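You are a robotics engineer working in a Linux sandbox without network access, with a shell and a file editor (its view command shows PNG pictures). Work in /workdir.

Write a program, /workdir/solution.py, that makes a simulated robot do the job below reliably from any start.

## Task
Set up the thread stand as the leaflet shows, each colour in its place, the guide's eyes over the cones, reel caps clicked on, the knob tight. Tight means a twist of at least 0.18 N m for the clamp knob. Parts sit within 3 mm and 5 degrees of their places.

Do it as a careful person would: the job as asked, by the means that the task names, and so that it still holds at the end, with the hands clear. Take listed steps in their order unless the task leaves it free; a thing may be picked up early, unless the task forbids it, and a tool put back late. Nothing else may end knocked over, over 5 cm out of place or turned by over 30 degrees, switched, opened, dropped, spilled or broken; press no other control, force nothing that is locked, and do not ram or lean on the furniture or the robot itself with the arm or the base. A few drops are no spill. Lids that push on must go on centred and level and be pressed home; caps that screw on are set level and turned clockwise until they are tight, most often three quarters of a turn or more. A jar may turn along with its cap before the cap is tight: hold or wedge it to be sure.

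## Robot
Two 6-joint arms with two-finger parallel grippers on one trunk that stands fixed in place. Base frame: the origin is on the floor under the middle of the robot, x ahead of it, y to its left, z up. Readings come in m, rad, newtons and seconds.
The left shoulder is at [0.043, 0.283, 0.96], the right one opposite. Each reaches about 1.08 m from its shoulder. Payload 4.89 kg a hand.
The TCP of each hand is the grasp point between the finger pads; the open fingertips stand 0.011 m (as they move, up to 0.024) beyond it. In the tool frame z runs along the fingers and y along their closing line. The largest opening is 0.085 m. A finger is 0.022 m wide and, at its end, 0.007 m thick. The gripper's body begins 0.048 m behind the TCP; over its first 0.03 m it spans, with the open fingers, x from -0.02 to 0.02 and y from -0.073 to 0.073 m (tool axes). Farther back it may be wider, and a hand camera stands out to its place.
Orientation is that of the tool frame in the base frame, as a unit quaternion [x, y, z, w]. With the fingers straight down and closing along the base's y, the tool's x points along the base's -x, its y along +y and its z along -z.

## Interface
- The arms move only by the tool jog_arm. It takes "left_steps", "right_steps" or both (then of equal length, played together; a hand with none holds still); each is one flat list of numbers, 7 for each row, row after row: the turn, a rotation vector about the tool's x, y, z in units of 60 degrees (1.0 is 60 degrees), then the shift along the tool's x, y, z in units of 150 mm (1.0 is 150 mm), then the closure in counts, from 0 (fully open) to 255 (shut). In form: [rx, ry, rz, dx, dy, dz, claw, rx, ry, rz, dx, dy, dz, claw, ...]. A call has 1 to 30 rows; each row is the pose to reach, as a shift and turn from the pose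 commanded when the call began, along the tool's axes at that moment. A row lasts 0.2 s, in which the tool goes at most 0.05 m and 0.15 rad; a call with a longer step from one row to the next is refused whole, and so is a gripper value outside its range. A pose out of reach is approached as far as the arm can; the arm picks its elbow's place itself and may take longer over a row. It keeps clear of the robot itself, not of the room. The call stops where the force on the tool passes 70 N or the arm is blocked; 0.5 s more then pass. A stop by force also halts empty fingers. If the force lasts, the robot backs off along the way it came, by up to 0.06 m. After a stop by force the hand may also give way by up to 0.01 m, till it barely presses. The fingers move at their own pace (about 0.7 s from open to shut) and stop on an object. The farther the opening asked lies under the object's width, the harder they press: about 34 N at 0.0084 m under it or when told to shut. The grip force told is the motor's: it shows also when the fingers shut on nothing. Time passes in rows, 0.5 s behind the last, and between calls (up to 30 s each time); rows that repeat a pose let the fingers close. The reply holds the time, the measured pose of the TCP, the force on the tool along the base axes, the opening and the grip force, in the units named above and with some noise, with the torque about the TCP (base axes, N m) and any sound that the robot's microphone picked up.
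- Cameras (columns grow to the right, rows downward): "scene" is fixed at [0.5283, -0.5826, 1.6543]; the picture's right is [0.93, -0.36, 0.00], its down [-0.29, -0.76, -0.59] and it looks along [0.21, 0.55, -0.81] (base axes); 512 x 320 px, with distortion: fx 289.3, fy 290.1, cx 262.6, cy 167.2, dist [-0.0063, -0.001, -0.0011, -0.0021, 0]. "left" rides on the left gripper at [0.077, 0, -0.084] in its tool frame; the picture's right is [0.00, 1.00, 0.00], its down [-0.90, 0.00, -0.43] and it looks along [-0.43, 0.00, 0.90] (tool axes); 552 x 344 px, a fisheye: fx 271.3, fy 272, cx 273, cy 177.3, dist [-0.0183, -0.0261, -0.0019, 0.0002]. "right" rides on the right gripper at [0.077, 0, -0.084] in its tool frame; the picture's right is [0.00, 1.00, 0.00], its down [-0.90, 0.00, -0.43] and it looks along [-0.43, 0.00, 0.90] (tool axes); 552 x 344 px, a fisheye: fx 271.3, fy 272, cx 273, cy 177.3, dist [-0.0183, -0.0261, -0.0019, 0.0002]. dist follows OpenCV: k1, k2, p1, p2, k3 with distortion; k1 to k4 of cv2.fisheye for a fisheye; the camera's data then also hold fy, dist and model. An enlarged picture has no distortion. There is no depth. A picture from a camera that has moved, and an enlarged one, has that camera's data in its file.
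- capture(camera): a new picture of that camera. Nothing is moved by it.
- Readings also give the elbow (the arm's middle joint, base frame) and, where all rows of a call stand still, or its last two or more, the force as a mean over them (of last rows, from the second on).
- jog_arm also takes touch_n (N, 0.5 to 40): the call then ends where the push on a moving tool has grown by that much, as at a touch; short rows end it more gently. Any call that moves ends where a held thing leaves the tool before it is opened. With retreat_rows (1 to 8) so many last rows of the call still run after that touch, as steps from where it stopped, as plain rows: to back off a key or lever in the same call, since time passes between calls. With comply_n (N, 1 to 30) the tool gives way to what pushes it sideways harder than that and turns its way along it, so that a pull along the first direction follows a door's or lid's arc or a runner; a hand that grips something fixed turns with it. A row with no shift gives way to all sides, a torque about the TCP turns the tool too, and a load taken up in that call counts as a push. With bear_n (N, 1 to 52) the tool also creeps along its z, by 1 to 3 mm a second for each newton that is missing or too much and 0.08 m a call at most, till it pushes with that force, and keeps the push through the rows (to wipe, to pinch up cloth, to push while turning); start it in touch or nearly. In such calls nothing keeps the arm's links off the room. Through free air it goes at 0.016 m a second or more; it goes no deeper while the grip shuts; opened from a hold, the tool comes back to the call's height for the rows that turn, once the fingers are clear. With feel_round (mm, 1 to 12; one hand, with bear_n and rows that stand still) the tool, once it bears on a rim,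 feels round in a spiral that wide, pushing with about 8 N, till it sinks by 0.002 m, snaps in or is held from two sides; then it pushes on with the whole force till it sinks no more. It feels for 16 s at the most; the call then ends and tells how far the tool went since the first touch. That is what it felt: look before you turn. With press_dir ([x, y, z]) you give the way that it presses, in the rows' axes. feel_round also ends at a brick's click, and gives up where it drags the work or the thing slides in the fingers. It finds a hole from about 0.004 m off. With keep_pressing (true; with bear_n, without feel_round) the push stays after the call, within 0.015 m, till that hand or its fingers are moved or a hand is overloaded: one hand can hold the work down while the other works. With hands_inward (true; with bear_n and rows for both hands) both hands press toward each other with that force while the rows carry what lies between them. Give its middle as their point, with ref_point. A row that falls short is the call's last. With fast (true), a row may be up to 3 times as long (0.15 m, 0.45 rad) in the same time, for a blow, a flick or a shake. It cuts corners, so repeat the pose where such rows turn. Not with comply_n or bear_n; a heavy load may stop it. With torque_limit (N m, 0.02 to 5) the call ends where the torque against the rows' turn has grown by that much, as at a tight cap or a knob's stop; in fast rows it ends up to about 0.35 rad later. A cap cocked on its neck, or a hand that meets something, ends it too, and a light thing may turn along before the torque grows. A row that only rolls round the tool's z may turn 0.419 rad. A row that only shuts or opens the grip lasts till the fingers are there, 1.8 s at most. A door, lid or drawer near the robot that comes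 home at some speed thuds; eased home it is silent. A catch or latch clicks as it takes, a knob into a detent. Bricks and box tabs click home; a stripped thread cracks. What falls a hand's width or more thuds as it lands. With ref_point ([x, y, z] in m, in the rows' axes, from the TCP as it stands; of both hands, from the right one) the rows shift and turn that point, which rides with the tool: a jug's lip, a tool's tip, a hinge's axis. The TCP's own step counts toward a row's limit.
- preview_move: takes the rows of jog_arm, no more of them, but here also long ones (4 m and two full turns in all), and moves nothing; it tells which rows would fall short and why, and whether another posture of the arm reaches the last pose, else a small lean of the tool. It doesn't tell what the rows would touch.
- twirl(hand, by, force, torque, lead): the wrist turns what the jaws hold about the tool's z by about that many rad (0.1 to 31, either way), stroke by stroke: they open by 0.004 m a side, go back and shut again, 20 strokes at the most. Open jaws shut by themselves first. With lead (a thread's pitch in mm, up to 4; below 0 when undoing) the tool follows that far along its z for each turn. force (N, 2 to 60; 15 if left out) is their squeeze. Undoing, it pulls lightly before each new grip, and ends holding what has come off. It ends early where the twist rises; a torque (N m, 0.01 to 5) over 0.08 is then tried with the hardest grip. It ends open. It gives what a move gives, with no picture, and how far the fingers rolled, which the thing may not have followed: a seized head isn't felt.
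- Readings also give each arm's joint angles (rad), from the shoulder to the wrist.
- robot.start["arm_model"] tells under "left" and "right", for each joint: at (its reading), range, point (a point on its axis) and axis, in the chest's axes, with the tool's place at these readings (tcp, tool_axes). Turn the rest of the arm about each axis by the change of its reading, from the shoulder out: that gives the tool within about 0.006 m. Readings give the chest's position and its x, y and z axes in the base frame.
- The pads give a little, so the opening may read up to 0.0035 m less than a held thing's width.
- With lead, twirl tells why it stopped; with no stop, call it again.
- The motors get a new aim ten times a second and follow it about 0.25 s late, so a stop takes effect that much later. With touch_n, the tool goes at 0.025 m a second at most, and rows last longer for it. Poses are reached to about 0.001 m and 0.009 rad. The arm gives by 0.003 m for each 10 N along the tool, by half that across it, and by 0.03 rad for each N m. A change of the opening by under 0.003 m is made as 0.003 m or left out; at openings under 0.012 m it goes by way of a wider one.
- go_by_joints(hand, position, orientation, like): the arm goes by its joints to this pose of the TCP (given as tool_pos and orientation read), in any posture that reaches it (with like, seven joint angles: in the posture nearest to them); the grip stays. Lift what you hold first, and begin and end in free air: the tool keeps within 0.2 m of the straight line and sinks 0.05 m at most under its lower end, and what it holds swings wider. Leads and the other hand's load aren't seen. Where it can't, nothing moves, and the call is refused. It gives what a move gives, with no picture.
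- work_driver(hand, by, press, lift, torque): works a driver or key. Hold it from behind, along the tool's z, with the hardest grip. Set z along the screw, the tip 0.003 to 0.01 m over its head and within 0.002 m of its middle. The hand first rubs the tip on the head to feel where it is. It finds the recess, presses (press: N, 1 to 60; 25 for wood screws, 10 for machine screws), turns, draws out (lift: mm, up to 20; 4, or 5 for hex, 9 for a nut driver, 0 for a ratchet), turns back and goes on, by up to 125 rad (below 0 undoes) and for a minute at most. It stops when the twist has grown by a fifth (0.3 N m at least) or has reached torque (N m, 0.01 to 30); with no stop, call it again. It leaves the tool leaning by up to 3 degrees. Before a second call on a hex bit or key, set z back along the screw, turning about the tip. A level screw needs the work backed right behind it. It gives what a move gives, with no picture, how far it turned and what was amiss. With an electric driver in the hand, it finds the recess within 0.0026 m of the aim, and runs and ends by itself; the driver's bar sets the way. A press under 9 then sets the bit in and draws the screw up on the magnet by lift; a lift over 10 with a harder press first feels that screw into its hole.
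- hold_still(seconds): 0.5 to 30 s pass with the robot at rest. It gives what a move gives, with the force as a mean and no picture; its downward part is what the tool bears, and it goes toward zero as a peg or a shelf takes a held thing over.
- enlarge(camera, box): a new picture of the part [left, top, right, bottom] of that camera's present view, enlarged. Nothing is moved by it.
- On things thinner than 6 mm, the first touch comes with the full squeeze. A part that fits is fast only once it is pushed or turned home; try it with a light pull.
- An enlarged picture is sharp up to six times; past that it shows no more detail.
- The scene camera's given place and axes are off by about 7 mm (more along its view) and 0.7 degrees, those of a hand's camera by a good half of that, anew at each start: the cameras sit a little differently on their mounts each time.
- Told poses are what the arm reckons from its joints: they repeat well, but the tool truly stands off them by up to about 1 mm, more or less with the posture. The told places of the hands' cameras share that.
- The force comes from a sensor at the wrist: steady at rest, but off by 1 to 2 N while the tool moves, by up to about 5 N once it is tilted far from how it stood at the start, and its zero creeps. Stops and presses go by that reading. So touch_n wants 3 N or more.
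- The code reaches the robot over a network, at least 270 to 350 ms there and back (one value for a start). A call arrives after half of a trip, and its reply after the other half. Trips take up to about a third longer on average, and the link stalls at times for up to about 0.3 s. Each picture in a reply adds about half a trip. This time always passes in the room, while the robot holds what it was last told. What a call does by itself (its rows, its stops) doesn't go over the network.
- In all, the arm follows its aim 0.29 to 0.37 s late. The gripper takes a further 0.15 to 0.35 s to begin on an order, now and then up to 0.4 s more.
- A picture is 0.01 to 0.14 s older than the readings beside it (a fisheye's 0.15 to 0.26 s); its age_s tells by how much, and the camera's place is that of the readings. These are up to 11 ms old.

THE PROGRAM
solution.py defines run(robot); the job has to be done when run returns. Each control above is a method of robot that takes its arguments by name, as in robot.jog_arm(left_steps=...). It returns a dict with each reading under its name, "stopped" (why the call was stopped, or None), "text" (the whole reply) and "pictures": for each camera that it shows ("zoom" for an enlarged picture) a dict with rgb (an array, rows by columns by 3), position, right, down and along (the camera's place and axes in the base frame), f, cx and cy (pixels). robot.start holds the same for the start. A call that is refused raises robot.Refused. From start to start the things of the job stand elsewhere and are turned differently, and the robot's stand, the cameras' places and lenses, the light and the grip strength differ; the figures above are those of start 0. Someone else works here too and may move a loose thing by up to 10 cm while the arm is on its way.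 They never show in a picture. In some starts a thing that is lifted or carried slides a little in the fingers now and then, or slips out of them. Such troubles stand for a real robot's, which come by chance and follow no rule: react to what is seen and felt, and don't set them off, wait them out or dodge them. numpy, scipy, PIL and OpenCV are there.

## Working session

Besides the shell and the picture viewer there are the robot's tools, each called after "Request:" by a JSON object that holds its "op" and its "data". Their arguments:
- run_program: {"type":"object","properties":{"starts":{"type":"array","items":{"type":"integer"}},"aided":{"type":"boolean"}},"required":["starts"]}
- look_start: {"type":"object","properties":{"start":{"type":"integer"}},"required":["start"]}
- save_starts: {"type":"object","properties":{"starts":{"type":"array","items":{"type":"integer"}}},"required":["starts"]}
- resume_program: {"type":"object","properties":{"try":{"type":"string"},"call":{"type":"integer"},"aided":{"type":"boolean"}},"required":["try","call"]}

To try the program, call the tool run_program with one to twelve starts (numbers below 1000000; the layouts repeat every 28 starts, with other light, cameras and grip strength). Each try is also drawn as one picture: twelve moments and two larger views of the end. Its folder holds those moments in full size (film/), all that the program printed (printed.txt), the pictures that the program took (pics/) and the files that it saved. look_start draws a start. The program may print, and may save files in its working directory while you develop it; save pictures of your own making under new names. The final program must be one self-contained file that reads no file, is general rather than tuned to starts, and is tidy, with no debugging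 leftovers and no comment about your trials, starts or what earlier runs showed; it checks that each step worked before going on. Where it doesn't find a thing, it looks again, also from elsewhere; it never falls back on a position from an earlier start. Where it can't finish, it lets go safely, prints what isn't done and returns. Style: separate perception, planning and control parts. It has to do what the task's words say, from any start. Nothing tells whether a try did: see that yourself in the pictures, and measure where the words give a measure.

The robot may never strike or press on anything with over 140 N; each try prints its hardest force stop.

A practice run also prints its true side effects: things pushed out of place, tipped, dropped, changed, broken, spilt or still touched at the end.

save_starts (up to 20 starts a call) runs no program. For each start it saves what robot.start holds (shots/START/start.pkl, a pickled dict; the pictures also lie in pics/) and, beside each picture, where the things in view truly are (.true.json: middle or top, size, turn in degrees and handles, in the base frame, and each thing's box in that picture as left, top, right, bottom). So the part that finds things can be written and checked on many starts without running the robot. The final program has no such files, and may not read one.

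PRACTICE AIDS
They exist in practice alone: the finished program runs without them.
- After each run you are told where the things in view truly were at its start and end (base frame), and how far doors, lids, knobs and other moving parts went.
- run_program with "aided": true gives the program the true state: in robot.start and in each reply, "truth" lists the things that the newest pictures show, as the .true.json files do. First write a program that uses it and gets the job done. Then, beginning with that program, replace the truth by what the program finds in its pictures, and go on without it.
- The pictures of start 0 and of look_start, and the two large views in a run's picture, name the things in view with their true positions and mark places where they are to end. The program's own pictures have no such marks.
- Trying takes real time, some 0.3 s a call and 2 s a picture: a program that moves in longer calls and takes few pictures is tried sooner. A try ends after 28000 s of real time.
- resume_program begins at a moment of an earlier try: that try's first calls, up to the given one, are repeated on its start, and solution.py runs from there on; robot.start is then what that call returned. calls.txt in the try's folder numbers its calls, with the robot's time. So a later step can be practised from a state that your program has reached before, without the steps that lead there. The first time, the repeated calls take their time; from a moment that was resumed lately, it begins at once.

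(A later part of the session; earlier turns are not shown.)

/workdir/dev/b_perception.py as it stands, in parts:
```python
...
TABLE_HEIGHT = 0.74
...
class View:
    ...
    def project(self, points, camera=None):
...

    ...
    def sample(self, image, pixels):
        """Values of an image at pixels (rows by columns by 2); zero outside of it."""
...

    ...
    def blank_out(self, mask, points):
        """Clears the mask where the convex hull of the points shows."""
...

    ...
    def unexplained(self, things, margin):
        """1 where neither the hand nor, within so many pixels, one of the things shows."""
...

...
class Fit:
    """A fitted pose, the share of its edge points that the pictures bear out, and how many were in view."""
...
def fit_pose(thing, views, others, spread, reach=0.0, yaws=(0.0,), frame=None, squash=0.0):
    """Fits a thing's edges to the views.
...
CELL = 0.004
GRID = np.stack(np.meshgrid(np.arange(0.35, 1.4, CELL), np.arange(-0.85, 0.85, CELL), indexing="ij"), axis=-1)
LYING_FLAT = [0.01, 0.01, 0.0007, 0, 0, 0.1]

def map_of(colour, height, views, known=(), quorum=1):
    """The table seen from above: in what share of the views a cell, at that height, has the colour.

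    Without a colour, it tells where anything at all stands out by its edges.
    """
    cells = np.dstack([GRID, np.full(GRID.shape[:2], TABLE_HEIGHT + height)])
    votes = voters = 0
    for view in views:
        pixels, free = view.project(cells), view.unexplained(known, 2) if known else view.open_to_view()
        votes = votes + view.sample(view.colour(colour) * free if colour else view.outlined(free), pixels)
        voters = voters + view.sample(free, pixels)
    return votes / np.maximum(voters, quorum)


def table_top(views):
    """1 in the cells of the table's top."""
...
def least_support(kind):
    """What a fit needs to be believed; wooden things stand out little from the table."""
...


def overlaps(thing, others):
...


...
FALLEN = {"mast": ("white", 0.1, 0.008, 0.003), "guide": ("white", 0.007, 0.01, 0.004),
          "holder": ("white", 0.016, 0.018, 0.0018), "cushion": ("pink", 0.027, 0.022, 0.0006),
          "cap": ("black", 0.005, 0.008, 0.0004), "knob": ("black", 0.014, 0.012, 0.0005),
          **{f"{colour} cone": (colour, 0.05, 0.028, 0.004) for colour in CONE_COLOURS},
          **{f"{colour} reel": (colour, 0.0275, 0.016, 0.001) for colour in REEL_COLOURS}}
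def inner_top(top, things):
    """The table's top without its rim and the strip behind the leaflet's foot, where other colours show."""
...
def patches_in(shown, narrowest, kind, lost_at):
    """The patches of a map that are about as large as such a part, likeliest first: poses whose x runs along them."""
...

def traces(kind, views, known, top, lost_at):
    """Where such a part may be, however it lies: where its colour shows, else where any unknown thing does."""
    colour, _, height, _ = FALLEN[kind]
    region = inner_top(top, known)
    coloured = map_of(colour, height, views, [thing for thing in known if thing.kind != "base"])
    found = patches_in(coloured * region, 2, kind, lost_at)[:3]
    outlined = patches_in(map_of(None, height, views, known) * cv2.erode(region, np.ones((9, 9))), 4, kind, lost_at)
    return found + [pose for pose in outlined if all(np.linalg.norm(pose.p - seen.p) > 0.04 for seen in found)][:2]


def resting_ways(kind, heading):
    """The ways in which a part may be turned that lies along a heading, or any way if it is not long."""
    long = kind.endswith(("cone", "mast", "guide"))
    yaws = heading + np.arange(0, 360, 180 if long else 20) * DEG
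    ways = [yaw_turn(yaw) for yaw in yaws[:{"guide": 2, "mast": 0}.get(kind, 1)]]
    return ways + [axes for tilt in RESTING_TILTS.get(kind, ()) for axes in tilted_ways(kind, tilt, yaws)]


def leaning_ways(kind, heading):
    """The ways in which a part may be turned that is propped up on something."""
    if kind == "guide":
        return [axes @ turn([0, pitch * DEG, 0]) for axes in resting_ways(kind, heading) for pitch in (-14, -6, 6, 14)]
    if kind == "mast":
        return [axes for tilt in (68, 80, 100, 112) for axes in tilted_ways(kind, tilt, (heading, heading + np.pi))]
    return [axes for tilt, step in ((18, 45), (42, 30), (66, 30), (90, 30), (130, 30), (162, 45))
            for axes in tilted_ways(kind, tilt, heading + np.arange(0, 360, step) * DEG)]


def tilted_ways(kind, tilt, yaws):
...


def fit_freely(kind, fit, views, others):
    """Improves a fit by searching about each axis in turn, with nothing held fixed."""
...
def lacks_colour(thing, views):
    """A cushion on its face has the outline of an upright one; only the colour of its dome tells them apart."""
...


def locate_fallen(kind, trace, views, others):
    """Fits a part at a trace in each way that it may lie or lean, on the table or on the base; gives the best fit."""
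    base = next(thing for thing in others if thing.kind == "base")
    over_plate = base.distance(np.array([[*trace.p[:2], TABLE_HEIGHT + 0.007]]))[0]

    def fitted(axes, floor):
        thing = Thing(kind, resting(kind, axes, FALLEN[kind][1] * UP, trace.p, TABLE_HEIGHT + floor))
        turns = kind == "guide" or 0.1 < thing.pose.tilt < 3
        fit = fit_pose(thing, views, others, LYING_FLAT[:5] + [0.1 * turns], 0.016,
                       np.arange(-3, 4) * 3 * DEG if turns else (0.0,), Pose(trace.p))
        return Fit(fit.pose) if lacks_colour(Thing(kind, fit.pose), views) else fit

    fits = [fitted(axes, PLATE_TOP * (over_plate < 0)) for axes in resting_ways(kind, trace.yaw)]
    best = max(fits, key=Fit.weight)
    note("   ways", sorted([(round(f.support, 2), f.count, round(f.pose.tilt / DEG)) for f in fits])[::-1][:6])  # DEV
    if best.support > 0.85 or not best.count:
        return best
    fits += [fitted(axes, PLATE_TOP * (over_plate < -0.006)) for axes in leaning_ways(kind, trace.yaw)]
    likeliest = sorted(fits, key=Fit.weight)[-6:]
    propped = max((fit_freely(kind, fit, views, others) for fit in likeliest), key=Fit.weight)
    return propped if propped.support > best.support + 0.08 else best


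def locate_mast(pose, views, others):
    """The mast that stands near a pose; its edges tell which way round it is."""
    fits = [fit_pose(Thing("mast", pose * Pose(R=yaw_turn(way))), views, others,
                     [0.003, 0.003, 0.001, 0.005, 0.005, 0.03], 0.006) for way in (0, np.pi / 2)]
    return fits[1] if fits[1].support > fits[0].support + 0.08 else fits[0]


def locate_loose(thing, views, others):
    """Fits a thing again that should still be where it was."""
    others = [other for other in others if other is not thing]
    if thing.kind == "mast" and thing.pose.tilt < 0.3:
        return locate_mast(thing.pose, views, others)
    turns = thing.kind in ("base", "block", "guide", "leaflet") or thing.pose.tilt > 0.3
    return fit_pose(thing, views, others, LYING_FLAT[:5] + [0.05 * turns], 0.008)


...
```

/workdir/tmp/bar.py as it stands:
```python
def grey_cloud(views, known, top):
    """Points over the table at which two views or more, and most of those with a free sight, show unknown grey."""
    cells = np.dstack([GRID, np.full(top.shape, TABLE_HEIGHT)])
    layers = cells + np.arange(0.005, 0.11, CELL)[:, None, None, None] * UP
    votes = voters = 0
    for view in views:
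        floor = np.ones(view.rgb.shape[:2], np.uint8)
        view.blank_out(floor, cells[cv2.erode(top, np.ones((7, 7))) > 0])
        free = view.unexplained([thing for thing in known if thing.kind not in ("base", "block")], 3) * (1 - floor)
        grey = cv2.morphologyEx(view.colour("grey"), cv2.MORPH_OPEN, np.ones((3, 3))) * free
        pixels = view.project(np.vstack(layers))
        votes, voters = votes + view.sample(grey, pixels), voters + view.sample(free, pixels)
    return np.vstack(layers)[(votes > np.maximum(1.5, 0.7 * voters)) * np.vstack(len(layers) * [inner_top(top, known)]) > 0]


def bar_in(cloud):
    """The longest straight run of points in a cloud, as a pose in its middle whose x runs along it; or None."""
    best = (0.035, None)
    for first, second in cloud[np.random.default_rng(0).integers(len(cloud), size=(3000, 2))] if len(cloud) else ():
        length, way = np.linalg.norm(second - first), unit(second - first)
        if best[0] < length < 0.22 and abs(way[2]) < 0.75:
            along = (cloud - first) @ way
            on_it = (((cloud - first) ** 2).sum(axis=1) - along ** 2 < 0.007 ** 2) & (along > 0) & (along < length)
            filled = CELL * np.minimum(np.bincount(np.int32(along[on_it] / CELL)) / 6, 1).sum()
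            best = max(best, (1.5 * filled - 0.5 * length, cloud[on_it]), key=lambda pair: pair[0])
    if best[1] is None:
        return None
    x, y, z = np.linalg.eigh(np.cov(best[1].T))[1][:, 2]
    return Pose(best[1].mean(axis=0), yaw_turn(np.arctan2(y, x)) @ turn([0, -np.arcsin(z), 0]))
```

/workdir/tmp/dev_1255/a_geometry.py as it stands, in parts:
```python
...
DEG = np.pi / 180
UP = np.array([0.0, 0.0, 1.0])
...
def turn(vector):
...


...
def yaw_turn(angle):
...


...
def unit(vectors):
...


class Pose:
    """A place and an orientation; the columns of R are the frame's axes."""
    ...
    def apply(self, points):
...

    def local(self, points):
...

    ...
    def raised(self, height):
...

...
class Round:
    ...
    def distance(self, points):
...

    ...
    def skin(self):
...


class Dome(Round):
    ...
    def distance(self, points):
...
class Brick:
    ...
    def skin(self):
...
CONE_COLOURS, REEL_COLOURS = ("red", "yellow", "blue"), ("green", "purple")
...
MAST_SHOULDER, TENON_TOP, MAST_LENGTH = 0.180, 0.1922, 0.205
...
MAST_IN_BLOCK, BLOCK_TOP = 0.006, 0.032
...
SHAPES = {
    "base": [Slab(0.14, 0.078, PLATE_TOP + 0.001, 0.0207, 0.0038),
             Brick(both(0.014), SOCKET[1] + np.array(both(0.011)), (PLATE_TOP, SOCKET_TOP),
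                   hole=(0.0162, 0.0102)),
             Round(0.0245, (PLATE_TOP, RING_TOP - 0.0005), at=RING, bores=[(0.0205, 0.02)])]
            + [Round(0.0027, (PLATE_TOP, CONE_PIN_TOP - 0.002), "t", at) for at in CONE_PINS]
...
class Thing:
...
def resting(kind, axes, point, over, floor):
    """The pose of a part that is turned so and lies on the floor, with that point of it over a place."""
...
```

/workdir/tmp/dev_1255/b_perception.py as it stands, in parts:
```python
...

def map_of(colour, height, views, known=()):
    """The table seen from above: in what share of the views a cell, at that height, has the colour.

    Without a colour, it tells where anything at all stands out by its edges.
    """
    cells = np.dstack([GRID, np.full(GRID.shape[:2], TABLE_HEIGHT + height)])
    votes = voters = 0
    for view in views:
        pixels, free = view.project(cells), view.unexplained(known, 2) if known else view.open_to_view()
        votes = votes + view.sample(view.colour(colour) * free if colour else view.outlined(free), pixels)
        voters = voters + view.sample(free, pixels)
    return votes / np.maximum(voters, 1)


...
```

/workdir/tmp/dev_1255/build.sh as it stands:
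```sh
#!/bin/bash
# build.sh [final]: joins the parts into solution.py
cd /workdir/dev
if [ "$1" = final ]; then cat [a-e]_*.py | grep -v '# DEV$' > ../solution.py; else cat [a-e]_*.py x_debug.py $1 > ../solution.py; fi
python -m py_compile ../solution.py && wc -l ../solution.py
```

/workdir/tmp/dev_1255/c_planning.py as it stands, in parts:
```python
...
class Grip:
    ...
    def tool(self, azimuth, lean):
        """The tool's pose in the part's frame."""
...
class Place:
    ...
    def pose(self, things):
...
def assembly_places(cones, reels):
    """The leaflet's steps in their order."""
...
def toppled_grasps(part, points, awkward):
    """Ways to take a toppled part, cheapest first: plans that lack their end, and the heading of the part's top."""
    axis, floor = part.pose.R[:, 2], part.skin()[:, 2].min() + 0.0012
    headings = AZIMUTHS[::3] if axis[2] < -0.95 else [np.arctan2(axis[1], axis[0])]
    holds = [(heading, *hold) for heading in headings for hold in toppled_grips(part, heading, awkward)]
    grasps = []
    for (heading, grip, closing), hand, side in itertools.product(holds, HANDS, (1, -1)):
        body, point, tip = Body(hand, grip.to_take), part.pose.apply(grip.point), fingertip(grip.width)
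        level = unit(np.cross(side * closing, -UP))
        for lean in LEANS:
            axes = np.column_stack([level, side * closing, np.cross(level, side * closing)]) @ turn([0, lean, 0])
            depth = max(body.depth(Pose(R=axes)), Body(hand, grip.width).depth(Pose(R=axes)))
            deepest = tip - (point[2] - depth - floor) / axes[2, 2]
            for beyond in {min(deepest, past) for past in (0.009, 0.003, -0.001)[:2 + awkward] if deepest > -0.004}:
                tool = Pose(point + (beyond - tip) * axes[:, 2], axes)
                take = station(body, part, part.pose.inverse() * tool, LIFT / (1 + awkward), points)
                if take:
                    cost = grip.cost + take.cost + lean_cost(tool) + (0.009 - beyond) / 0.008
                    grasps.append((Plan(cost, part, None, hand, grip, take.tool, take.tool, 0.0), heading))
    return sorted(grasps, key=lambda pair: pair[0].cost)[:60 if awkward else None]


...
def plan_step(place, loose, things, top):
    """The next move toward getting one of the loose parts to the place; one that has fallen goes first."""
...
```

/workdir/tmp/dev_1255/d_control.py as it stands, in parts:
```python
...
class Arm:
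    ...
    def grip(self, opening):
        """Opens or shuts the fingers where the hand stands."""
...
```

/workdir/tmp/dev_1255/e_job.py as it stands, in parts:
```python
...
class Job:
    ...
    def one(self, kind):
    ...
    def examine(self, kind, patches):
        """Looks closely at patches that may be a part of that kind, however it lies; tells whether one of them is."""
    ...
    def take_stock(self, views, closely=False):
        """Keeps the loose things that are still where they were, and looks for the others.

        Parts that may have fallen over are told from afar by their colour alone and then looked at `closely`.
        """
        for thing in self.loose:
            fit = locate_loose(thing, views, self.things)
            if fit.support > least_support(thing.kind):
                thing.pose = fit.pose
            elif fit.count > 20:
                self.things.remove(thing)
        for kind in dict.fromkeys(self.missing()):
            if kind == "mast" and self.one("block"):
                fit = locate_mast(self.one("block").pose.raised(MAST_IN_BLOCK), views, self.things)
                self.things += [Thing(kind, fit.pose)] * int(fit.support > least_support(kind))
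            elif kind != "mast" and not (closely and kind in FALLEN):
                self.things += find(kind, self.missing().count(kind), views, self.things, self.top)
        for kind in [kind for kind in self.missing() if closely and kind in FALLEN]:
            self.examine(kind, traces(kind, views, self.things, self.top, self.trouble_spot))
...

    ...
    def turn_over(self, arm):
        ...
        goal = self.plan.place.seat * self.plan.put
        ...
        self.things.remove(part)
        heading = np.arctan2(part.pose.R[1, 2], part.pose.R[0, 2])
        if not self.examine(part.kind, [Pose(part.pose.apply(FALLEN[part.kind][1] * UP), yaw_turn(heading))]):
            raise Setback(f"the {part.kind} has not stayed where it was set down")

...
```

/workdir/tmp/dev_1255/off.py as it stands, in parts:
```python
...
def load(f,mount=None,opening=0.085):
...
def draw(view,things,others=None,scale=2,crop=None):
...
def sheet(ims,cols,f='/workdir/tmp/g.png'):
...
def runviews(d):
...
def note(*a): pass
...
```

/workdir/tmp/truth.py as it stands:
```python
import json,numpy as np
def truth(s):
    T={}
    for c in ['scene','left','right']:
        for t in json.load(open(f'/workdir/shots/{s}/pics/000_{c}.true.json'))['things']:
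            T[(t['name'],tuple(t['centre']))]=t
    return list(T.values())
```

```bash
cd /workdir; cat >> tmp/bar.py <<'E'


def locate_lying_mast(trace, views, others):
    """Fits the mast through a trace at each slope; then finds where along that line it lies, and which way round."""
    def fitted(middle, *search):
        return fit_pose(Thing("mast", middle * Pose(-half)), views, others, [0.004] * 3 + [0.06] * 3, *search,
                        frame=Pose(middle.p))

    half, rolls = MAST_LENGTH / 2 * UP, [yaw_turn(0), yaw_turn(np.pi / 2)]
    lines = [fitted(Pose(trace.p + height * UP, axes), 0.012, np.arange(-3, 4) * 3 * DEG) for height in (-0.005, 0.003)
             for tilt in range(54, 130, 9) for axes in tilted_ways("mast", tilt, [trace.yaw])]
    middle = max((fit_freely("mast", fit, views, others) for fit in sorted(lines, key=Fit.weight)[-3:]),
                 key=Fit.weight).pose * Pose(half)
    best = max((fitted(middle * Pose(shift * UP, turn([flip, 0, 0]))) for flip in (0, np.pi)
                for shift in np.arange(-0.084, 0.085, 0.006)), key=Fit.weight)
    return max((fit_freely("mast", fitted(best.pose * Pose(half, roll)), views, others) for roll in rolls), key=Fit.weight)
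E
cat > tmp/t83.py <<'E'
import sys; sys.path.insert(0,'/workdir/dev')
from off import *
exec(open('/workdir/tmp/bar.py').read())
CASES=[('037_start0',(9,10,11,12),(7,8)),('037_start9',(9,10,11,12),(13,14)),('037_start9',(9,10,11,12),(25,26)),
 ('025_start10',(7,8,9,10),(7,8,9,10)),('034_start19',(12,13,14,15),(16,17)),('037_start15',(7,8,9,10),(11,12)),('037_start19',(9,10,11,12),(13,14)),('037_start19',(17,18),(17,18))]
ims=[]
for d,idx,close in CASES[int(sys.argv[1])::2]:
    V=runviews('runs/'+d); top=table_top(V[:4]); kind='mast'
    known=[t for t in V[max(idx[-1],close[-1])].things if t.kind!=kind]
    t0=time.time(); b=bar_in(grey_cloud([V[i] for i in idx],known,top))
    f=locate_lying_mast(b,[V[i] for i in close],known); T=Thing('mast',f.pose)
    print(d,close,'sup %.2f'%f.support,f.count,'middle',T.middle,'axis',f.pose.R[:,2],'x up %.2f'%f.pose.R[2,0],'low %.4f'%T.skin()[:,2].min(),overlaps(T,known),'%.1f'%(time.time()-t0),flush=True)
    for i in close[:2]: ims.append(cv2.resize(draw(V[i],[T],known,scale=1),(440,440)))
sheet(ims,4,'tmp/g%s.png'%sys.argv[1])
E
python tmp/t83.py 0 & python tmp/t83.py 1; wait; python -c "
import cv2,numpy as np; cv2.imwrite('tmp/g.png',np.vstack([cv2.imread('tmp/g%d.png'%i) for i in (0,1)]))"
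```

```text
037_start0 (7, 8) sup 0.70 275 middle [0.9493 0.0526 0.8156] axis [0.9419 0.1616 0.2943] x up 0.06 low 0.7801 False 8.0
037_start9 (13, 14) sup 0.92 284 middle [ 0.845  -0.1228  0.7558] axis [ 0.6732 -0.7395 -0.0018] x up -0.06 low 0.7502 True 10.0
037_start9 (25, 26) sup 0.80 232 middle [ 0.8263 -0.1034  0.7639] axis [-0.6597  0.7444 -0.1033] x up -0.14 low 0.7500 True 10.9
025_start10 (7, 8, 9, 10) sup 0.86 556 middle [ 1.0587 -0.2277  0.7641] axis [ 0.9776  0.052  -0.2037] x up -0.61 low 0.7398 False 9.3
037_start15 (11, 12) sup 0.82 325 middle [ 0.7305 -0.3455  0.7428] axis [-0.971  -0.239   0.0031] x up 0.07 low 0.7369 False 8.6
034_start19 (16, 17) sup 0.82 331 middle [0.6917 0.091  0.7545] axis [-0.8529  0.5118 -0.1034] x up -0.07 low 0.7411 False 10.3
037_start19 (17, 18) sup 0.82 324 middle [ 0.7907 -0.4176  0.7427] axis [-0.9388  0.3444 -0.0015] x up -0.05 low 0.7372 False 6.6
037_start19 (13, 14) sup 0.78 330 middle [ 0.7567 -0.0964  0.743 ] axis [-0.7483  0.6633  0.0077] x up 0.09 low 0.7366 False 10.1
```

View /workdir/tmp/g.png

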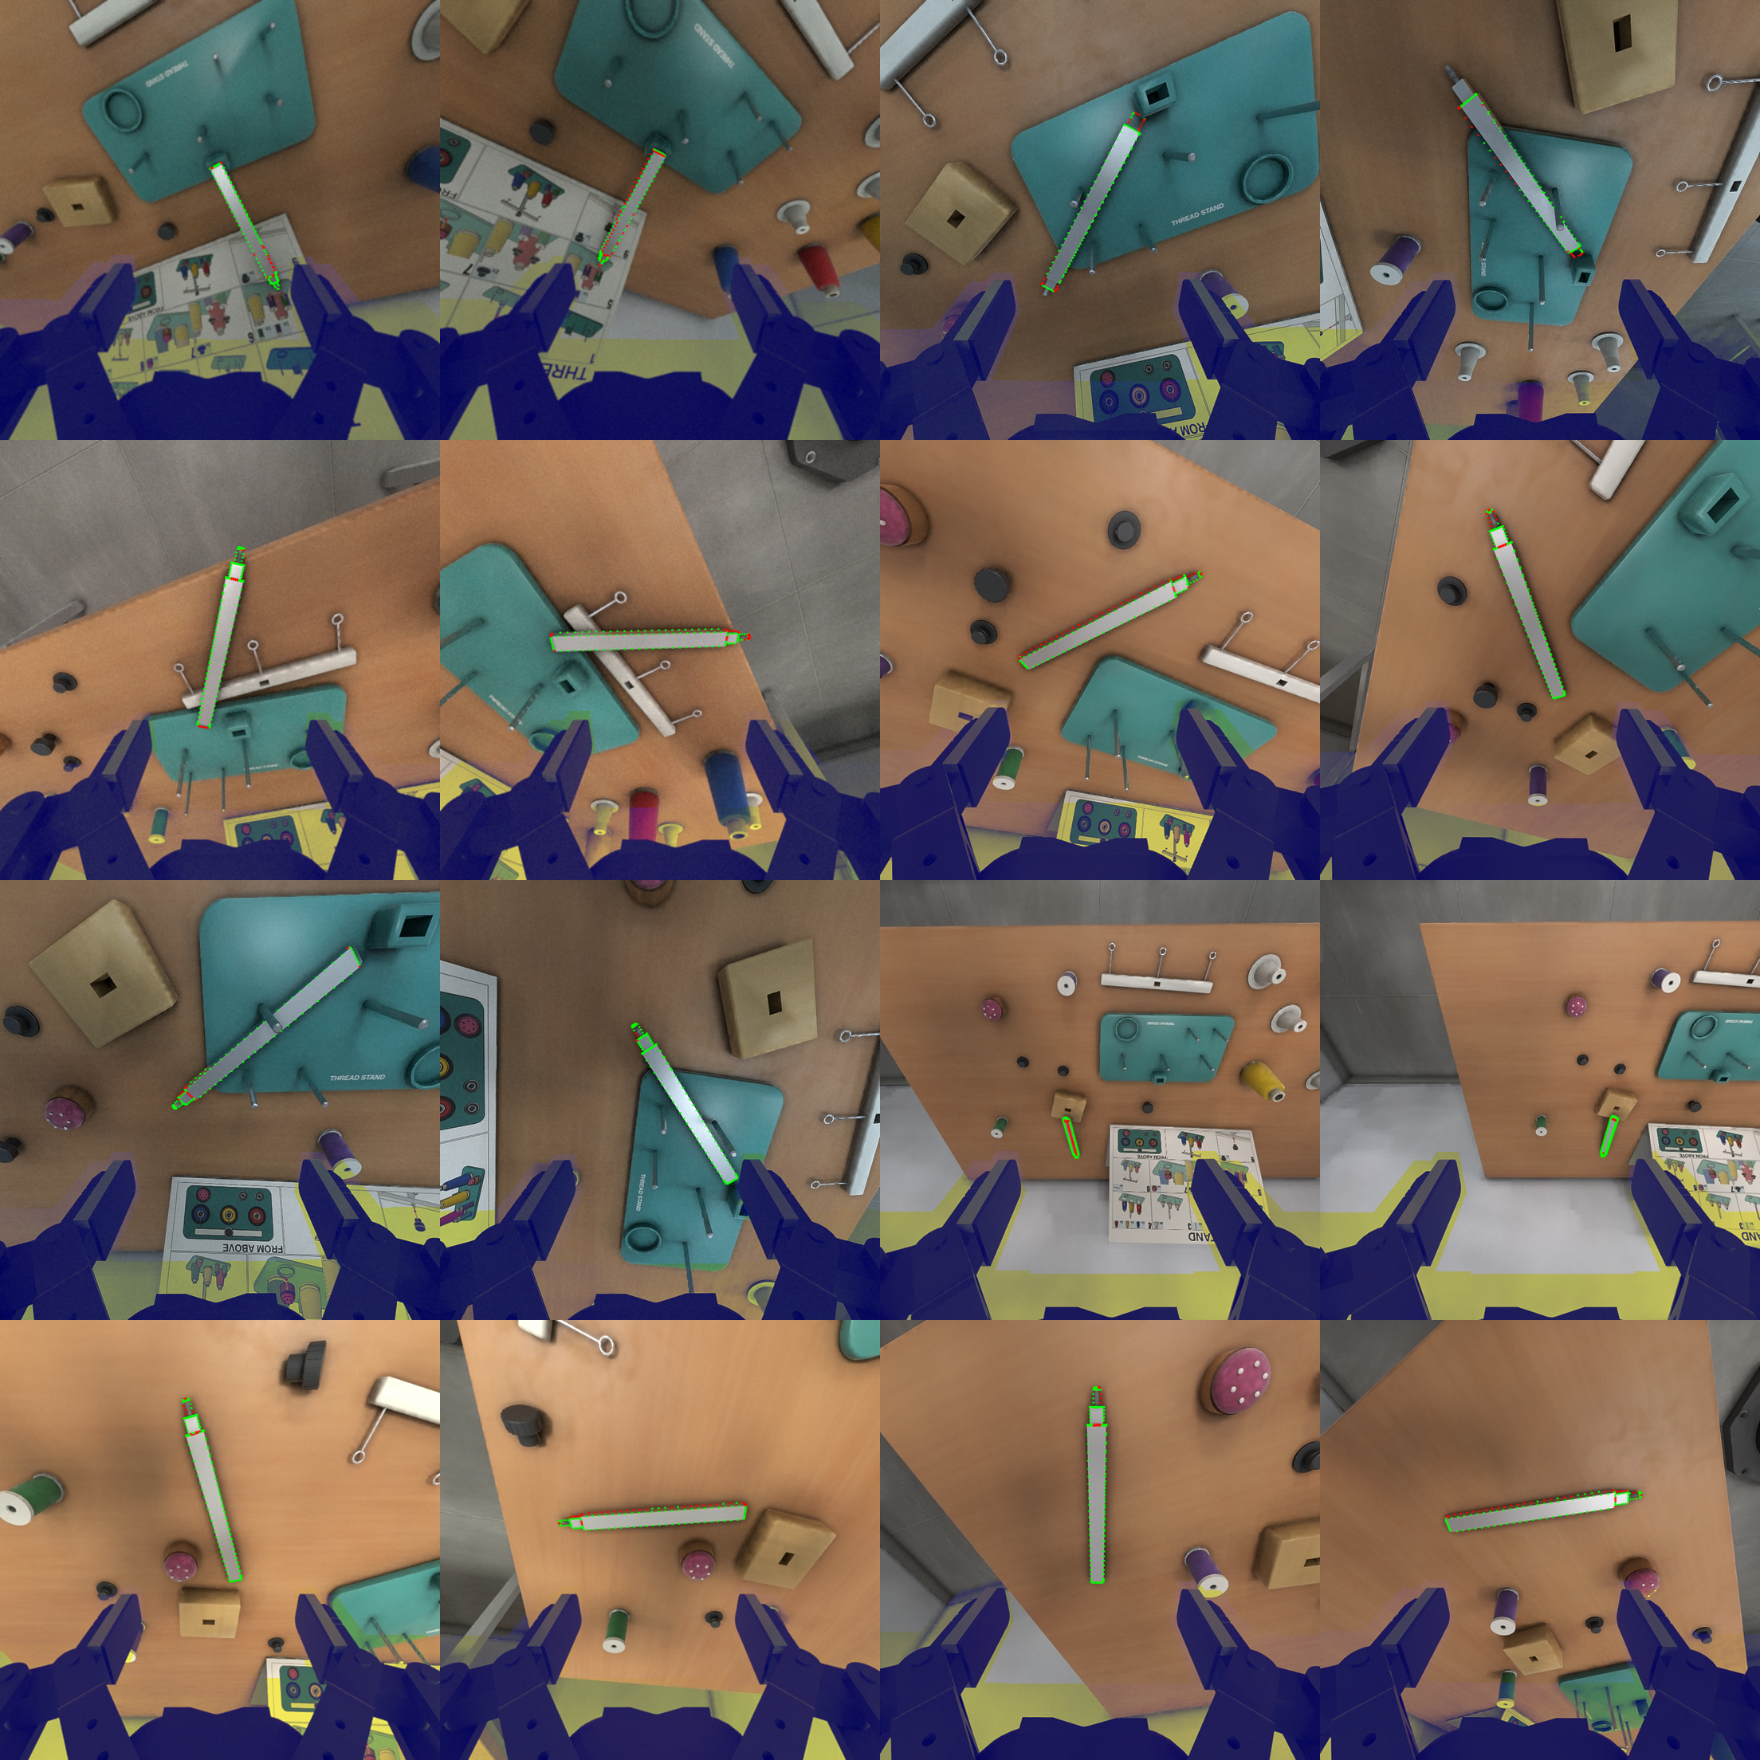

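```bash
cd /workdir; python - <<'E'
p='dev/b_perception.py'; s=open(p).read()
s=s.replace('''def traces(kind, views, known, top, lost_at):
    """Where such a part may be, however it lies: where its colour shows, else where any unknown thing does."""
    colour, _, height, _ = FALLEN[kind]
    region = inner_top(top, known)
    coloured = map_of(colour, height, views, [thing for thing in known if thing.kind != "base"])
    found = patches_in(coloured * region, 2, kind, lost_at)[:3]
''','''def grey_cloud(views, known, top):
    """Points over the table at which two views or more, and most of those with a free sight, show unknown grey."""
    cells, heights = np.dstack([GRID, np.full(top.shape, TABLE_HEIGHT)]), np.arange(0.005, 0.11, CELL)
    points = np.vstack([cells + height * UP for height in heights])
    votes = voters = 0
    for view in views:
        floor = np.ones(view.rgb.shape[:2], np.uint8)
        view.blank_out(floor, cells[cv2.erode(top, np.ones((7, 7))) > 0])
        free = view.unexplained([thing for thing in known if thing.kind not in ("base", "block")], 3) * (1 - floor)
        grey = cv2.morphologyEx(view.colour("grey"), cv2.MORPH_OPEN, np.ones((3, 3))) * free
        pixels = view.project(points)
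        votes, voters = votes + view.sample(grey, pixels), voters + view.sample(free, pixels)
    return points[votes * np.vstack(len(heights) * [inner_top(top, known)]) > np.maximum(1.5, 0.7 * voters)]


def bar_in(cloud):
    """The longest straight run of points in a cloud, if there is one: a pose in its middle whose x runs along it."""
    best = (0.035, None)
    for first, second in cloud[np.random.default_rng(0).integers(len(cloud), size=(3000, 2))] if len(cloud) else ():
        length, way = np.linalg.norm(second - first), unit(second - first)
        if best[0] < length < 0.22 and abs(way[2]) < 0.75:
            along = (cloud - first) @ way
            on_it = (((cloud - first) ** 2).sum(axis=1) - along ** 2 < 0.007 ** 2) & (along > 0) & (along < length)
            filled = CELL * np.minimum(np.bincount(np.int32(along[on_it] / CELL)) / 6, 1).sum()
            best = max(best, (1.5 * filled - 0.5 * length, cloud[on_it]), key=lambda pair: pair[0])
    if best[1] is None:
        return []
    x, y, _ = np.linalg.eigh(np.cov(best[1].T))[1][:, 2]
    return [Pose(best[1].mean(axis=0), yaw_turn(np.arctan2(y, x)))]


def traces(kind, views, known, top, lost_at):
    """Where such a part may be, however it lies: where its colour shows, else where any unknown thing does."""
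    colour, _, height, _ = FALLEN[kind]
    region = inner_top(top, known)
    coloured = map_of(colour, height, views, [thing for thing in known if thing.kind != "base"])
    found = patches_in(coloured * region, 2, kind, lost_at)[:3]
    if kind == "mast":
        found = bar_in(grey_cloud(views, known, top)) + found[:2]
''')
s=s.replace('''def map_of(colour, height, views, known=(), quorum=1):''','''def map_of(colour, height, views, known=()):''')
s=s.replace("return votes / np.maximum(voters, quorum)","return votes / np.maximum(voters, 1)")
s=s.replace('''    long = kind.endswith(("cone", "mast", "guide"))
    yaws = heading + np.arange(0, 360, 180 if long else 20) * DEG
    ways = [yaw_turn(yaw) for yaw in yaws[:{"guide": 2, "mast": 0}.get(kind, 1)]]
''','''    yaws = heading + np.arange(0, 360, 180 if kind.endswith(("cone", "guide")) else 20) * DEG
    ways = [yaw_turn(yaw) for yaw in yaws[:2 if kind == "guide" else 1]]
''')
s=s.replace('''    if kind == "mast":
        return [axes for tilt in (68, 80, 100, 112) for axes in tilted_ways(kind, tilt, (heading, heading + np.pi))]
''','')
s=s.replace('''def locate_fallen(kind, trace, views, others):
    """Fits a part at a trace in each way that it may lie or lean, on the table or on the base; gives the best fit."""
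    base = next(thing for thing in others if thing.kind == "base")
''','''def unsunk(kind, fit, base):
    """Dark flanks draw a fit downward, so it is raised out of the table and the base's plate."""
    skin = Thing(kind, fit.pose).skin()
    depth = max(TABLE_HEIGHT - skin[:, 2].min(), -SHAPES["base"][0].distance(base.pose.local(skin)).min())
    return replace(fit, pose=fit.pose.raised(np.clip(depth, 0, 0.004)))


def locate_lying_mast(trace, views, others):
    """Fits the mast through a trace at each slope; then finds where along that line it lies, and which way round."""
    def fitted(middle, *search):
        return fit_pose(Thing("mast", middle * Pose(-half)), views, others, [0.004] * 3 + [0.06] * 3, *search,
                        frame=Pose(middle.p))

    def best_of(fits, count):
        likeliest = sorted(fits, key=Fit.weight)[-count:]
        return max((fit_freely("mast", fit, views, others) for fit in likeliest), key=Fit.weight)

    half, headings = MAST_LENGTH / 2 * UP, (trace.yaw, trace.yaw + np.pi)
    axis = best_of([fitted(Pose(trace.p + height * UP, axes), 0.012, np.arange(-3, 4) * 3 * DEG)
                    for height in (-0.005, 0.003) for tilt in range(54, 130, 9)
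                    for axes in tilted_ways("mast", tilt, headings)], 3)
    slid = best_of([fitted(axis.pose * Pose(half + shift * UP, turn([flip, 0, 0])))
                    for shift in np.arange(-14, 15) * 0.006 for flip in (0, np.pi)], 3)
    return best_of([fitted(slid.pose * Pose(half, yaw_turn(roll * DEG))) for roll in (0, 45, 90, 135)], 2)


def locate_fallen(kind, trace, views, others):
    """Fits a part at a trace in each way that it may lie or lean, on the table or on the base; gives the best fit."""
    base = next(thing for thing in others if thing.kind == "base")
    if kind == "mast":
        return unsunk(kind, locate_lying_mast(trace, views, others), base)
''')
s=s.replace('''    return propped if propped.support > best.support + 0.08 else best
''','''    return unsunk(kind, propped, base) if propped.support > best.support + 0.08 else best
''')
s=s.replace('''def locate_loose(thing, views, others):''','''def find_standing_mast(views, known, lost_at):
    """The mast in its block, or else where it may have landed on its foot."""
    blocks = [thing.pose.raised(MAST_IN_BLOCK) for thing in known if thing.kind == "block"]
    for fit in (locate_mast(pose, views, known) for pose in blocks):
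        if fit.support > least_support("mast"):
            return [Thing("mast", fit.pose)]
    if lost_at is None:
        return []
    starts = [Pose([*lost_at[:2], TABLE_HEIGHT + floor], yaw_turn(yaw * DEG))
              for floor in (0, PLATE_TOP, BLOCK_TOP) for yaw in (0, 45, 90, 135)]
    rough = [fit_pose(Thing("mast", start), views, known, LYING_FLAT, 0.12) for start in starts]
    fit = max((fit_pose(Thing("mast", fit.pose), views, known, LYING_FLAT, 0.006) for fit in rough), key=Fit.weight)
    note("standing", fit.support, fit.count, fit.pose.p)  # DEV
    return [Thing("mast", fit.pose)] * int(fit.support > 0.65 and fit.count > 150)


def locate_loose(thing, views, others):''')
open(p,'w').write(s)
E
cat > tmp/t83.py <<'E'
import sys; sys.path.insert(0,'/workdir/dev')
import off
from off import *
off.note=print
CASES=[('037_start0',(9,10,11,12),(7,8)),('037_start9',(9,10,11,12),(13,14)),('037_start9',(9,10,11,12),(25,26)),
 ('025_start10',(7,8,9,10),(7,8,9,10)),('034_start19',(12,13,14,15),(16,17)),('037_start15',(7,8,9,10),(11,12)),('037_start19',(9,10,11,12),(13,14)),('037_start19',(17,18),(17,18)),('025_start25',(7,8,9,10),()),('037_start15',(16,17),(16,17))]
out={}
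for d,idx,close in CASES[int(sys.argv[1])::2]:
    V=runviews('runs/'+d); top=table_top(V[:4]); kind='mast'
    known=[t for t in V[max(idx+close)].things if t.kind!=kind]
    t0=time.time(); lost=V[6].tool.p
    m=re.search(r'DROP mast share \S+ \[(.*)\]',open('runs/'+d+'/log.txt').read())
    if m: lost=np.array(m.group(1).split(),float)+[0.04,-0.05,0]
    S=find_standing_mast([V[i] for i in idx],known,lost); print(d,'standing',[(t.pose.p,t.pose.yaw/DEG) for t in S],'%.1f'%(time.time()-t0))
    if not close: continue
    b=traces('mast',[V[i] for i in idx],known,top,lost)[0]
    f=locate_fallen('mast',b,[V[i] for i in close],known); T=Thing('mast',f.pose)
    print(d,close,'sup %.2f'%f.support,f.count,'middle',T.middle,'axis',f.pose.R[:,2],'x up %.2f'%f.pose.R[2,0],'low %.4f'%T.skin()[:,2].min(),overlaps(T,known),'%.1f'%(time.time()-t0),flush=True)
    out[d,close]=([(t.kind,t.pose.p,t.pose.R) for t in known+[T]],top)
pickle.dump(out,open('tmp/masts%s.pkl'%sys.argv[1],'wb'))
E
python tmp/t83.py 0 > tmp/o0.txt 2>&1 & python tmp/t83.py 1 > tmp/o1.txt 2>&1; wait; cat tmp/o0.txt tmp/o1.txt
```

```text
standing 0.5551569 372 [ 1.0227 -0.068   0.7705]
037_start0 standing [] 3.1
037_start0 (7, 8) sup 0.72 290 middle [0.9475 0.0519 0.8158] axis [0.9383 0.1651 0.3037] x up -0.17 low 0.7786 False 18.9
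standing 0.3583493 480 [ 0.8746 -0.0541  0.7703]
037_start9 standing [] 2.3
037_start9 (25, 26) sup 0.88 276 middle [ 0.8447 -0.1227  0.7602] axis [ 0.6728 -0.7399 -0.0002] x up 0.04 low 0.7549 False 20.0
standing 0.34507775 425 [0.9406 0.1089 0.753 ]
034_start19 standing [] 1.9
034_start19 (16, 17) sup 0.83 352 middle [0.6919 0.0911 0.7542] axis [-0.8526  0.512  -0.1045] x up 0.10 low 0.7405 False 15.6
standing 0.36333433 403 [0.9485 0.1126 0.7724]
037_start19 standing [] 2.1
037_start19 (13, 14) sup 0.78 330 middle [ 0.7567 -0.0964  0.7465] axis [-0.7483  0.6633  0.0077] x up 0.09 low 0.7400 False 16.3
standing 0.7578588 411 [ 0.804  -0.1703  0.754 ]
025_start25 standing [(array([ 0.804 , -0.1703,  0.754 ]), np.float64(24.19293874360531))] 2.1
standing 0.35434094 480 [ 0.8746 -0.0541  0.7701]
037_start9 standing [] 3.0
037_start9 (13, 14) sup 0.93 338 middle [ 0.8457 -0.1223  0.7605] axis [ 0.6722 -0.7403 -0.0026] x up 0.26 low 0.7534 False 23.6
standing 0.22347946 423 [ 1.0364 -0.2269  0.7382]
025_start10 standing [] 1.7
025_start10 (7, 8, 9, 10) sup 0.86 520 middle [ 1.0586 -0.2279  0.7644] axis [ 0.9776  0.0545 -0.2032] x up 0.56 low 0.7402 False 15.7
standing 0.46598148 361 [ 1.0132 -0.2415  0.7542]
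037_start15 standing [] 1.6
037_start15 (11, 12) sup 0.84 356 middle [ 0.7306 -0.3457  0.746 ] axis [-0.971  -0.2392  0.0016] x up 0.10 low 0.7400 False 14.5
standing 0.0 0 [0.8591 0.0042 0.74  ]
037_start19 standing [] 0.1
037_start19 (17, 18) sup 0.82 324 middle [ 0.7907 -0.4176  0.7455] axis [-0.9388  0.3445 -0.0016] x up -0.05 low 0.7400 False 10.9
standing 0.43020034 69 [ 1.009  -0.2706  0.772 ]
037_start15 standing [] 0.7
037_start15 (16, 17) sup 0.86 169 middle [ 1.0517 -0.3917  0.7424] axis [-0.9395 -0.3416 -0.0271] x up 0.22 low 0.7337 False 7.6
```

```bash
cd /workdir; python - <<'E'
p='dev/b_perception.py'; s=open(p).read()
s=s.replace('''    yaws = heading + np.arange(0, 360, 180 if kind.endswith(("cone", "guide")) else 20) * DEG
    ways = [yaw_turn(yaw) for yaw in yaws[:2 if kind == "guide" else 1]]
''','''    long = kind.endswith(("cone", "mast", "guide"))
    yaws = heading + np.arange(0, 360, 180 if long else 20) * DEG
    ways = [yaw_turn(yaw) for yaw in yaws[:{"guide": 2, "mast": 0}.get(kind, 1)]]
''')
a=s.index("def locate_lying_mast"); b=s.index("def locate_mast(")
s=s[:a]+'''def best_free_fit(kind, fits, count, views, others):
    return max((fit_freely(kind, fit, views, others) for fit in sorted(fits, key=Fit.weight)[-count:]), key=Fit.weight)


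def trace_of(thing):
    """The trace that a toppled part leaves: a pose in its middle, headed like its top."""
    x, y, _ = thing.pose.R[:, 2]
    return Pose(thing.pose.apply(FALLEN[thing.kind][1] * UP), yaw_turn(np.arctan2(y, x)))


def locate_leaning_mast(trace, views, others):
    """Fits the mast through a trace at each slope; then finds where along that line it lies, and on which face."""
    def fitted(middle, *search, frame=None, turns=(0.06, 0.06, 0.06)):
        return fit_pose(Thing("mast", middle * Pose(-half)), views, others, [0.004] * 3 + [*turns], *search,
                        frame=frame or Pose(middle.p))

    half = FALLEN["mast"][1] * UP
    fits = [fitted(Pose(trace.p + height * UP, axes), 0.012, np.arange(-3, 4) * 3 * DEG)
            for height in (-0.005, 0.003) for tilt in range(54, 130, 9)
            for axes in tilted_ways("mast", tilt, (trace.yaw, trace.yaw + np.pi))]
    pose = best_free_fit("mast", fits, 3, views, others).pose
    fits = [fitted(pose * Pose(half + shift * UP, turn([flip, 0, 0])))
            for shift in np.arange(-14, 15) * 0.006 for flip in (0, np.pi)]
    mast = Thing("mast", best_free_fit("mast", fits, 3, views, others).pose)
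    trace = trace_of(mast)
    middles = [Pose(trace.p, axes) for axes in tilted_ways("mast", mast.pose.tilt / DEG, [trace.yaw])]
    return max((fitted(middle, frame=middle, turns=(0.02, 0.02, 0)) for middle in middles), key=Fit.weight)


def locate_fallen(kind, trace, views, others):
    """Fits a part at a trace in each way that it may lie or lean, on the table or on the base; gives the best fit."""
    propped = kind == "mast" and locate_leaning_mast(trace, views, others)
    if propped:
        trace = trace_of(Thing(kind, propped.pose))
    base = next(thing for thing in others if thing.kind == "base")
    over_plate = base.distance(np.array([[*trace.p[:2], TABLE_HEIGHT + 0.007]]))[0]

    def fitted(axes, floor):
        thing = Thing(kind, resting(kind, axes, FALLEN[kind][1] * UP, trace.p, TABLE_HEIGHT + floor))
        turns = kind == "guide" or 0.1 < thing.pose.tilt < 3
        fit = fit_pose(thing, views, others, LYING_FLAT[:5] + [0.1 * turns], 0.016,
                       np.arange(-3, 4) * 3 * DEG if turns else (0.0,), Pose(trace.p))
        return Fit(fit.pose) if lacks_colour(Thing(kind, fit.pose), views) else fit

    fits = [fitted(axes, PLATE_TOP * (over_plate < 0)) for axes in resting_ways(kind, trace.yaw)]
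    best = max(fits, key=Fit.weight)
    note("   ways", sorted([(round(f.support, 2), f.count, round(f.pose.tilt / DEG)) for f in fits])[::-1][:6], propped and propped.support)  # DEV
    if not propped and best.count and best.support <= 0.85:
        fits += [fitted(axes, PLATE_TOP * (over_plate < -0.006)) for axes in leaning_ways(kind, trace.yaw)]
        propped = best_free_fit(kind, fits, 6, views, others)
    return unsunk(kind, propped if propped and propped.support > best.support + 0.08 else best, base)


'''+s[b:]
open(p,'w').write(s)

p='dev/c_planning.py'; s=open(p).read()
s=s.replace("axis, floor = part.pose.R[:, 2], part.skin()[:, 2].min() + 0.0012","axis, floor = part.pose.R[:, 2], max(part.skin()[:, 2].min(), TABLE_HEIGHT) + 0.0012")
open(p,'w').write(s)

p='dev/e_job.py'; s=open(p).read()
s=s.replace('''            if kind == "mast" and self.one("block"):
                fit = locate_mast(self.one("block").pose.raised(MAST_IN_BLOCK), views, self.things)
                self.things += [Thing(kind, fit.pose)] * int(fit.support > least_support(kind))
            elif kind != "mast" and not (closely and kind in FALLEN):
''','''            if kind == "mast":
                self.things += find_standing_mast(views, self.things, self.trouble_spot if closely else None)
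            elif not (closely and kind in FALLEN):
''')
s=s.replace('''        heading = np.arctan2(part.pose.R[1, 2], part.pose.R[0, 2])
        if not self.examine(part.kind, [Pose(part.pose.apply(FALLEN[part.kind][1] * UP), yaw_turn(heading))]):
''','''        if not self.examine(part.kind, [trace_of(part)]):
''')
open(p,'w').write(s)
E
python tmp/t83.py 0 > tmp/o0.txt 2>&1 & python tmp/t83.py 1 > tmp/o1.txt 2>&1; wait; cat tmp/o0.txt tmp/o1.txt | grep -v standing | sed 's/np.float..//g' | cut -c1-200
cat > tmp/t84.py <<'E'
import sys; sys.path.insert(0,'/workdir/dev')
from off import *
M=pickle.load(open('tmp/masts%s.pkl'%sys.argv[1],'rb'))
for key,(L,top) in M.items():
    things=[Thing(k,Pose(p,R)) for k,p,R in L]; place=assembly_places(CONE_COLOURS,REEL_COLOURS)[0]
    t0=time.time(); plan=plan_step(place,[t for t in things if t.kind!='base'],things,top)
    print(key,plan and (plan.part.kind,plan.hand,'cost %.1f'%plan.cost,plan.place.host,plan.grip.width,plan.grip.crossing,plan.place.seat.p),'%.1f'%(time.time()-t0),flush=True)
E
python tmp/t84.py 0 & python tmp/t84.py 1; wait
```

```text
   ways [((0.38), 113, 90), ((0.35), 124, 90), ((0.32), 150, 90), ((0.32), 112, 90)] 0.66836894
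037_start0 (7, 8) sup 0.67 290 middle [0.9498 0.0529 0.8186] axis [0.9287 0.1581 0.3355] x up 0.00 low 0.7794 False 17.1
   ways [((0.82), 303, 90), ((0.78), 238, 90), ((0.48), 300, 90), ((0.43), 301, 90)] 0.8651066
037_start9 (25, 26) sup 0.82 303 middle [ 0.8445 -0.1228  0.7599] axis [ 0.673  -0.7397  0.    ] x up -0.00 low 0.7549 False 20.9
   ways [((0.66), 258, 90), ((0.62), 188, 90), ((0.46), 289, 90), ((0.46), 226, 90)] 0.8198924
034_start19 (16, 17) sup 0.82 323 middle [0.6918 0.0909 0.7541] axis [-0.8532  0.5114 -0.1029] x up 0.00 low 0.7408 False 21.2
   ways [((0.75), 329, 90), ((0.54), 293, 90), ((0.53), 329, 90), ((0.43), 300, 90)] 0.75323135
037_start19 (13, 14) sup 0.75 329 middle [ 0.7569 -0.096   0.745 ] axis [-0.7484  0.6633  0.    ] x up -0.00 low 0.7400 False 18.4
   ways [((0.88), 316, 90), ((0.61), 281, 90), ((0.54), 306, 90), ((0.43), 278, 90)] 0.92500824
037_start9 (13, 14) sup 0.88 316 middle [ 0.8448 -0.123   0.7599] axis [ 0.6735 -0.7392  0.    ] x up -0.00 low 0.7549 False 23.5
   ways [((0.78), 286, 90), ((0.72), 430, 90), ((0.69), 436, 90), ((0.62), 283, 90)] 0.85365146
025_start10 (7, 8, 9, 10) sup 0.78 286 middle [ 1.0451 -0.2353  0.745 ] axis [-0.9937 -0.1118  0.    ] x up -0.00 low 0.7400 True 18.2
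   ways [((0.82), 323, 90), ((0.6), 305, 90), ((0.38), 302, 90), ((0.36), 323, 90)] 0.8086262
037_start15 (11, 12) sup 0.82 323 middle [ 0.7304 -0.3454  0.745 ] axis [-0.9706 -0.2408  0.    ] x up -0.00 low 0.7400 False 18.6
   ways [((0.83), 331, 90), ((0.59), 308, 90), ((0.55), 331, 90), ((0.37), 334, 90)] 0.8220506
037_start19 (17, 18) sup 0.83 331 middle [ 0.7907 -0.4178  0.745 ] axis [-0.9393  0.343   0.    ] x up -0.00 low 0.7400 False 13.0
   ways [((0.73), 168, 90), ((0.47), 155, 90), ((0.44), 166, 90), ((0.41), 156, 90)] 0.779674
037_start15 (16, 17) sup 0.73 168 middle [ 1.0483 -0.3904  0.745 ] axis [-0.9429 -0.3329  0.    ] x up -0.00 low 0.7400 False 8.8
('037_start9', (13, 14)) ('mast', 'right', 'cost 8.7', None, 0.016, 0.16, array([ 0.8986, -0.4349,  0.745 ])) 2.4
('025_start10', (7, 8, 9, 10)) ('mast', 'right', 'cost 9.3', None, 0.016, 0.125, array([ 0.8906, -0.4971,  0.745 ])) 1.5
('037_start0', (7, 8)) ('mast', 'left', 'cost 8.1', None, 0.016, 0.125, array([1.0446, 0.3944, 0.7783])) 13.4
('037_start15', (11, 12)) ('mast', 'right', 'cost 9.4', None, 0.016, 0.125, array([ 1.0966, -0.3024,  0.7783])) 10.3
('037_start19', (17, 18)) ('mast', 'right', 'cost 5.2', 'base', 0.016, 0.125, array([0.   , 0.058, 0.014])) 0.3
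('037_start9', (25, 26)) ('mast', 'right', 'cost 8.7', None, 0.016, 0.16, array([ 0.8986, -0.4349,  0.745 ])) 3.5
('034_start19', (16, 17)) ('mast', 'right', 'cost 5.6', 'base', 0.016, 0.125, array([0.   , 0.058, 0.014])) 0.7
('037_start19', (13, 14)) ('mast', 'right', 'cost 5.2', 'base', 0.016, 0.125, array([0.   , 0.058, 0.014])) 0.4
('037_start15', (16, 17)) ('mast', 'right', 'cost 6.2', 'base', 0.016, 0.09, array([0.   , 0.058, 0.014])) 4.2
```

```bash
cd /workdir; python - <<'E'
p='dev/b_perception.py'; s=open(p).read()
s=s.replace('''    return unsunk(kind, propped if propped and propped.support > best.support + 0.08 else best, base)
''','''    if propped and (propped.support > best.support + 0.08 or overlaps(Thing(kind, best.pose), others)):
        best = propped
    return unsunk(kind, best, base)
''')
open(p,'w').write(s)
E
dev/build.sh x_exp16.py; python tmp/undefined.py solution.py
```

```text
2563 ../solution.py
undefined []
unused ['run']
```

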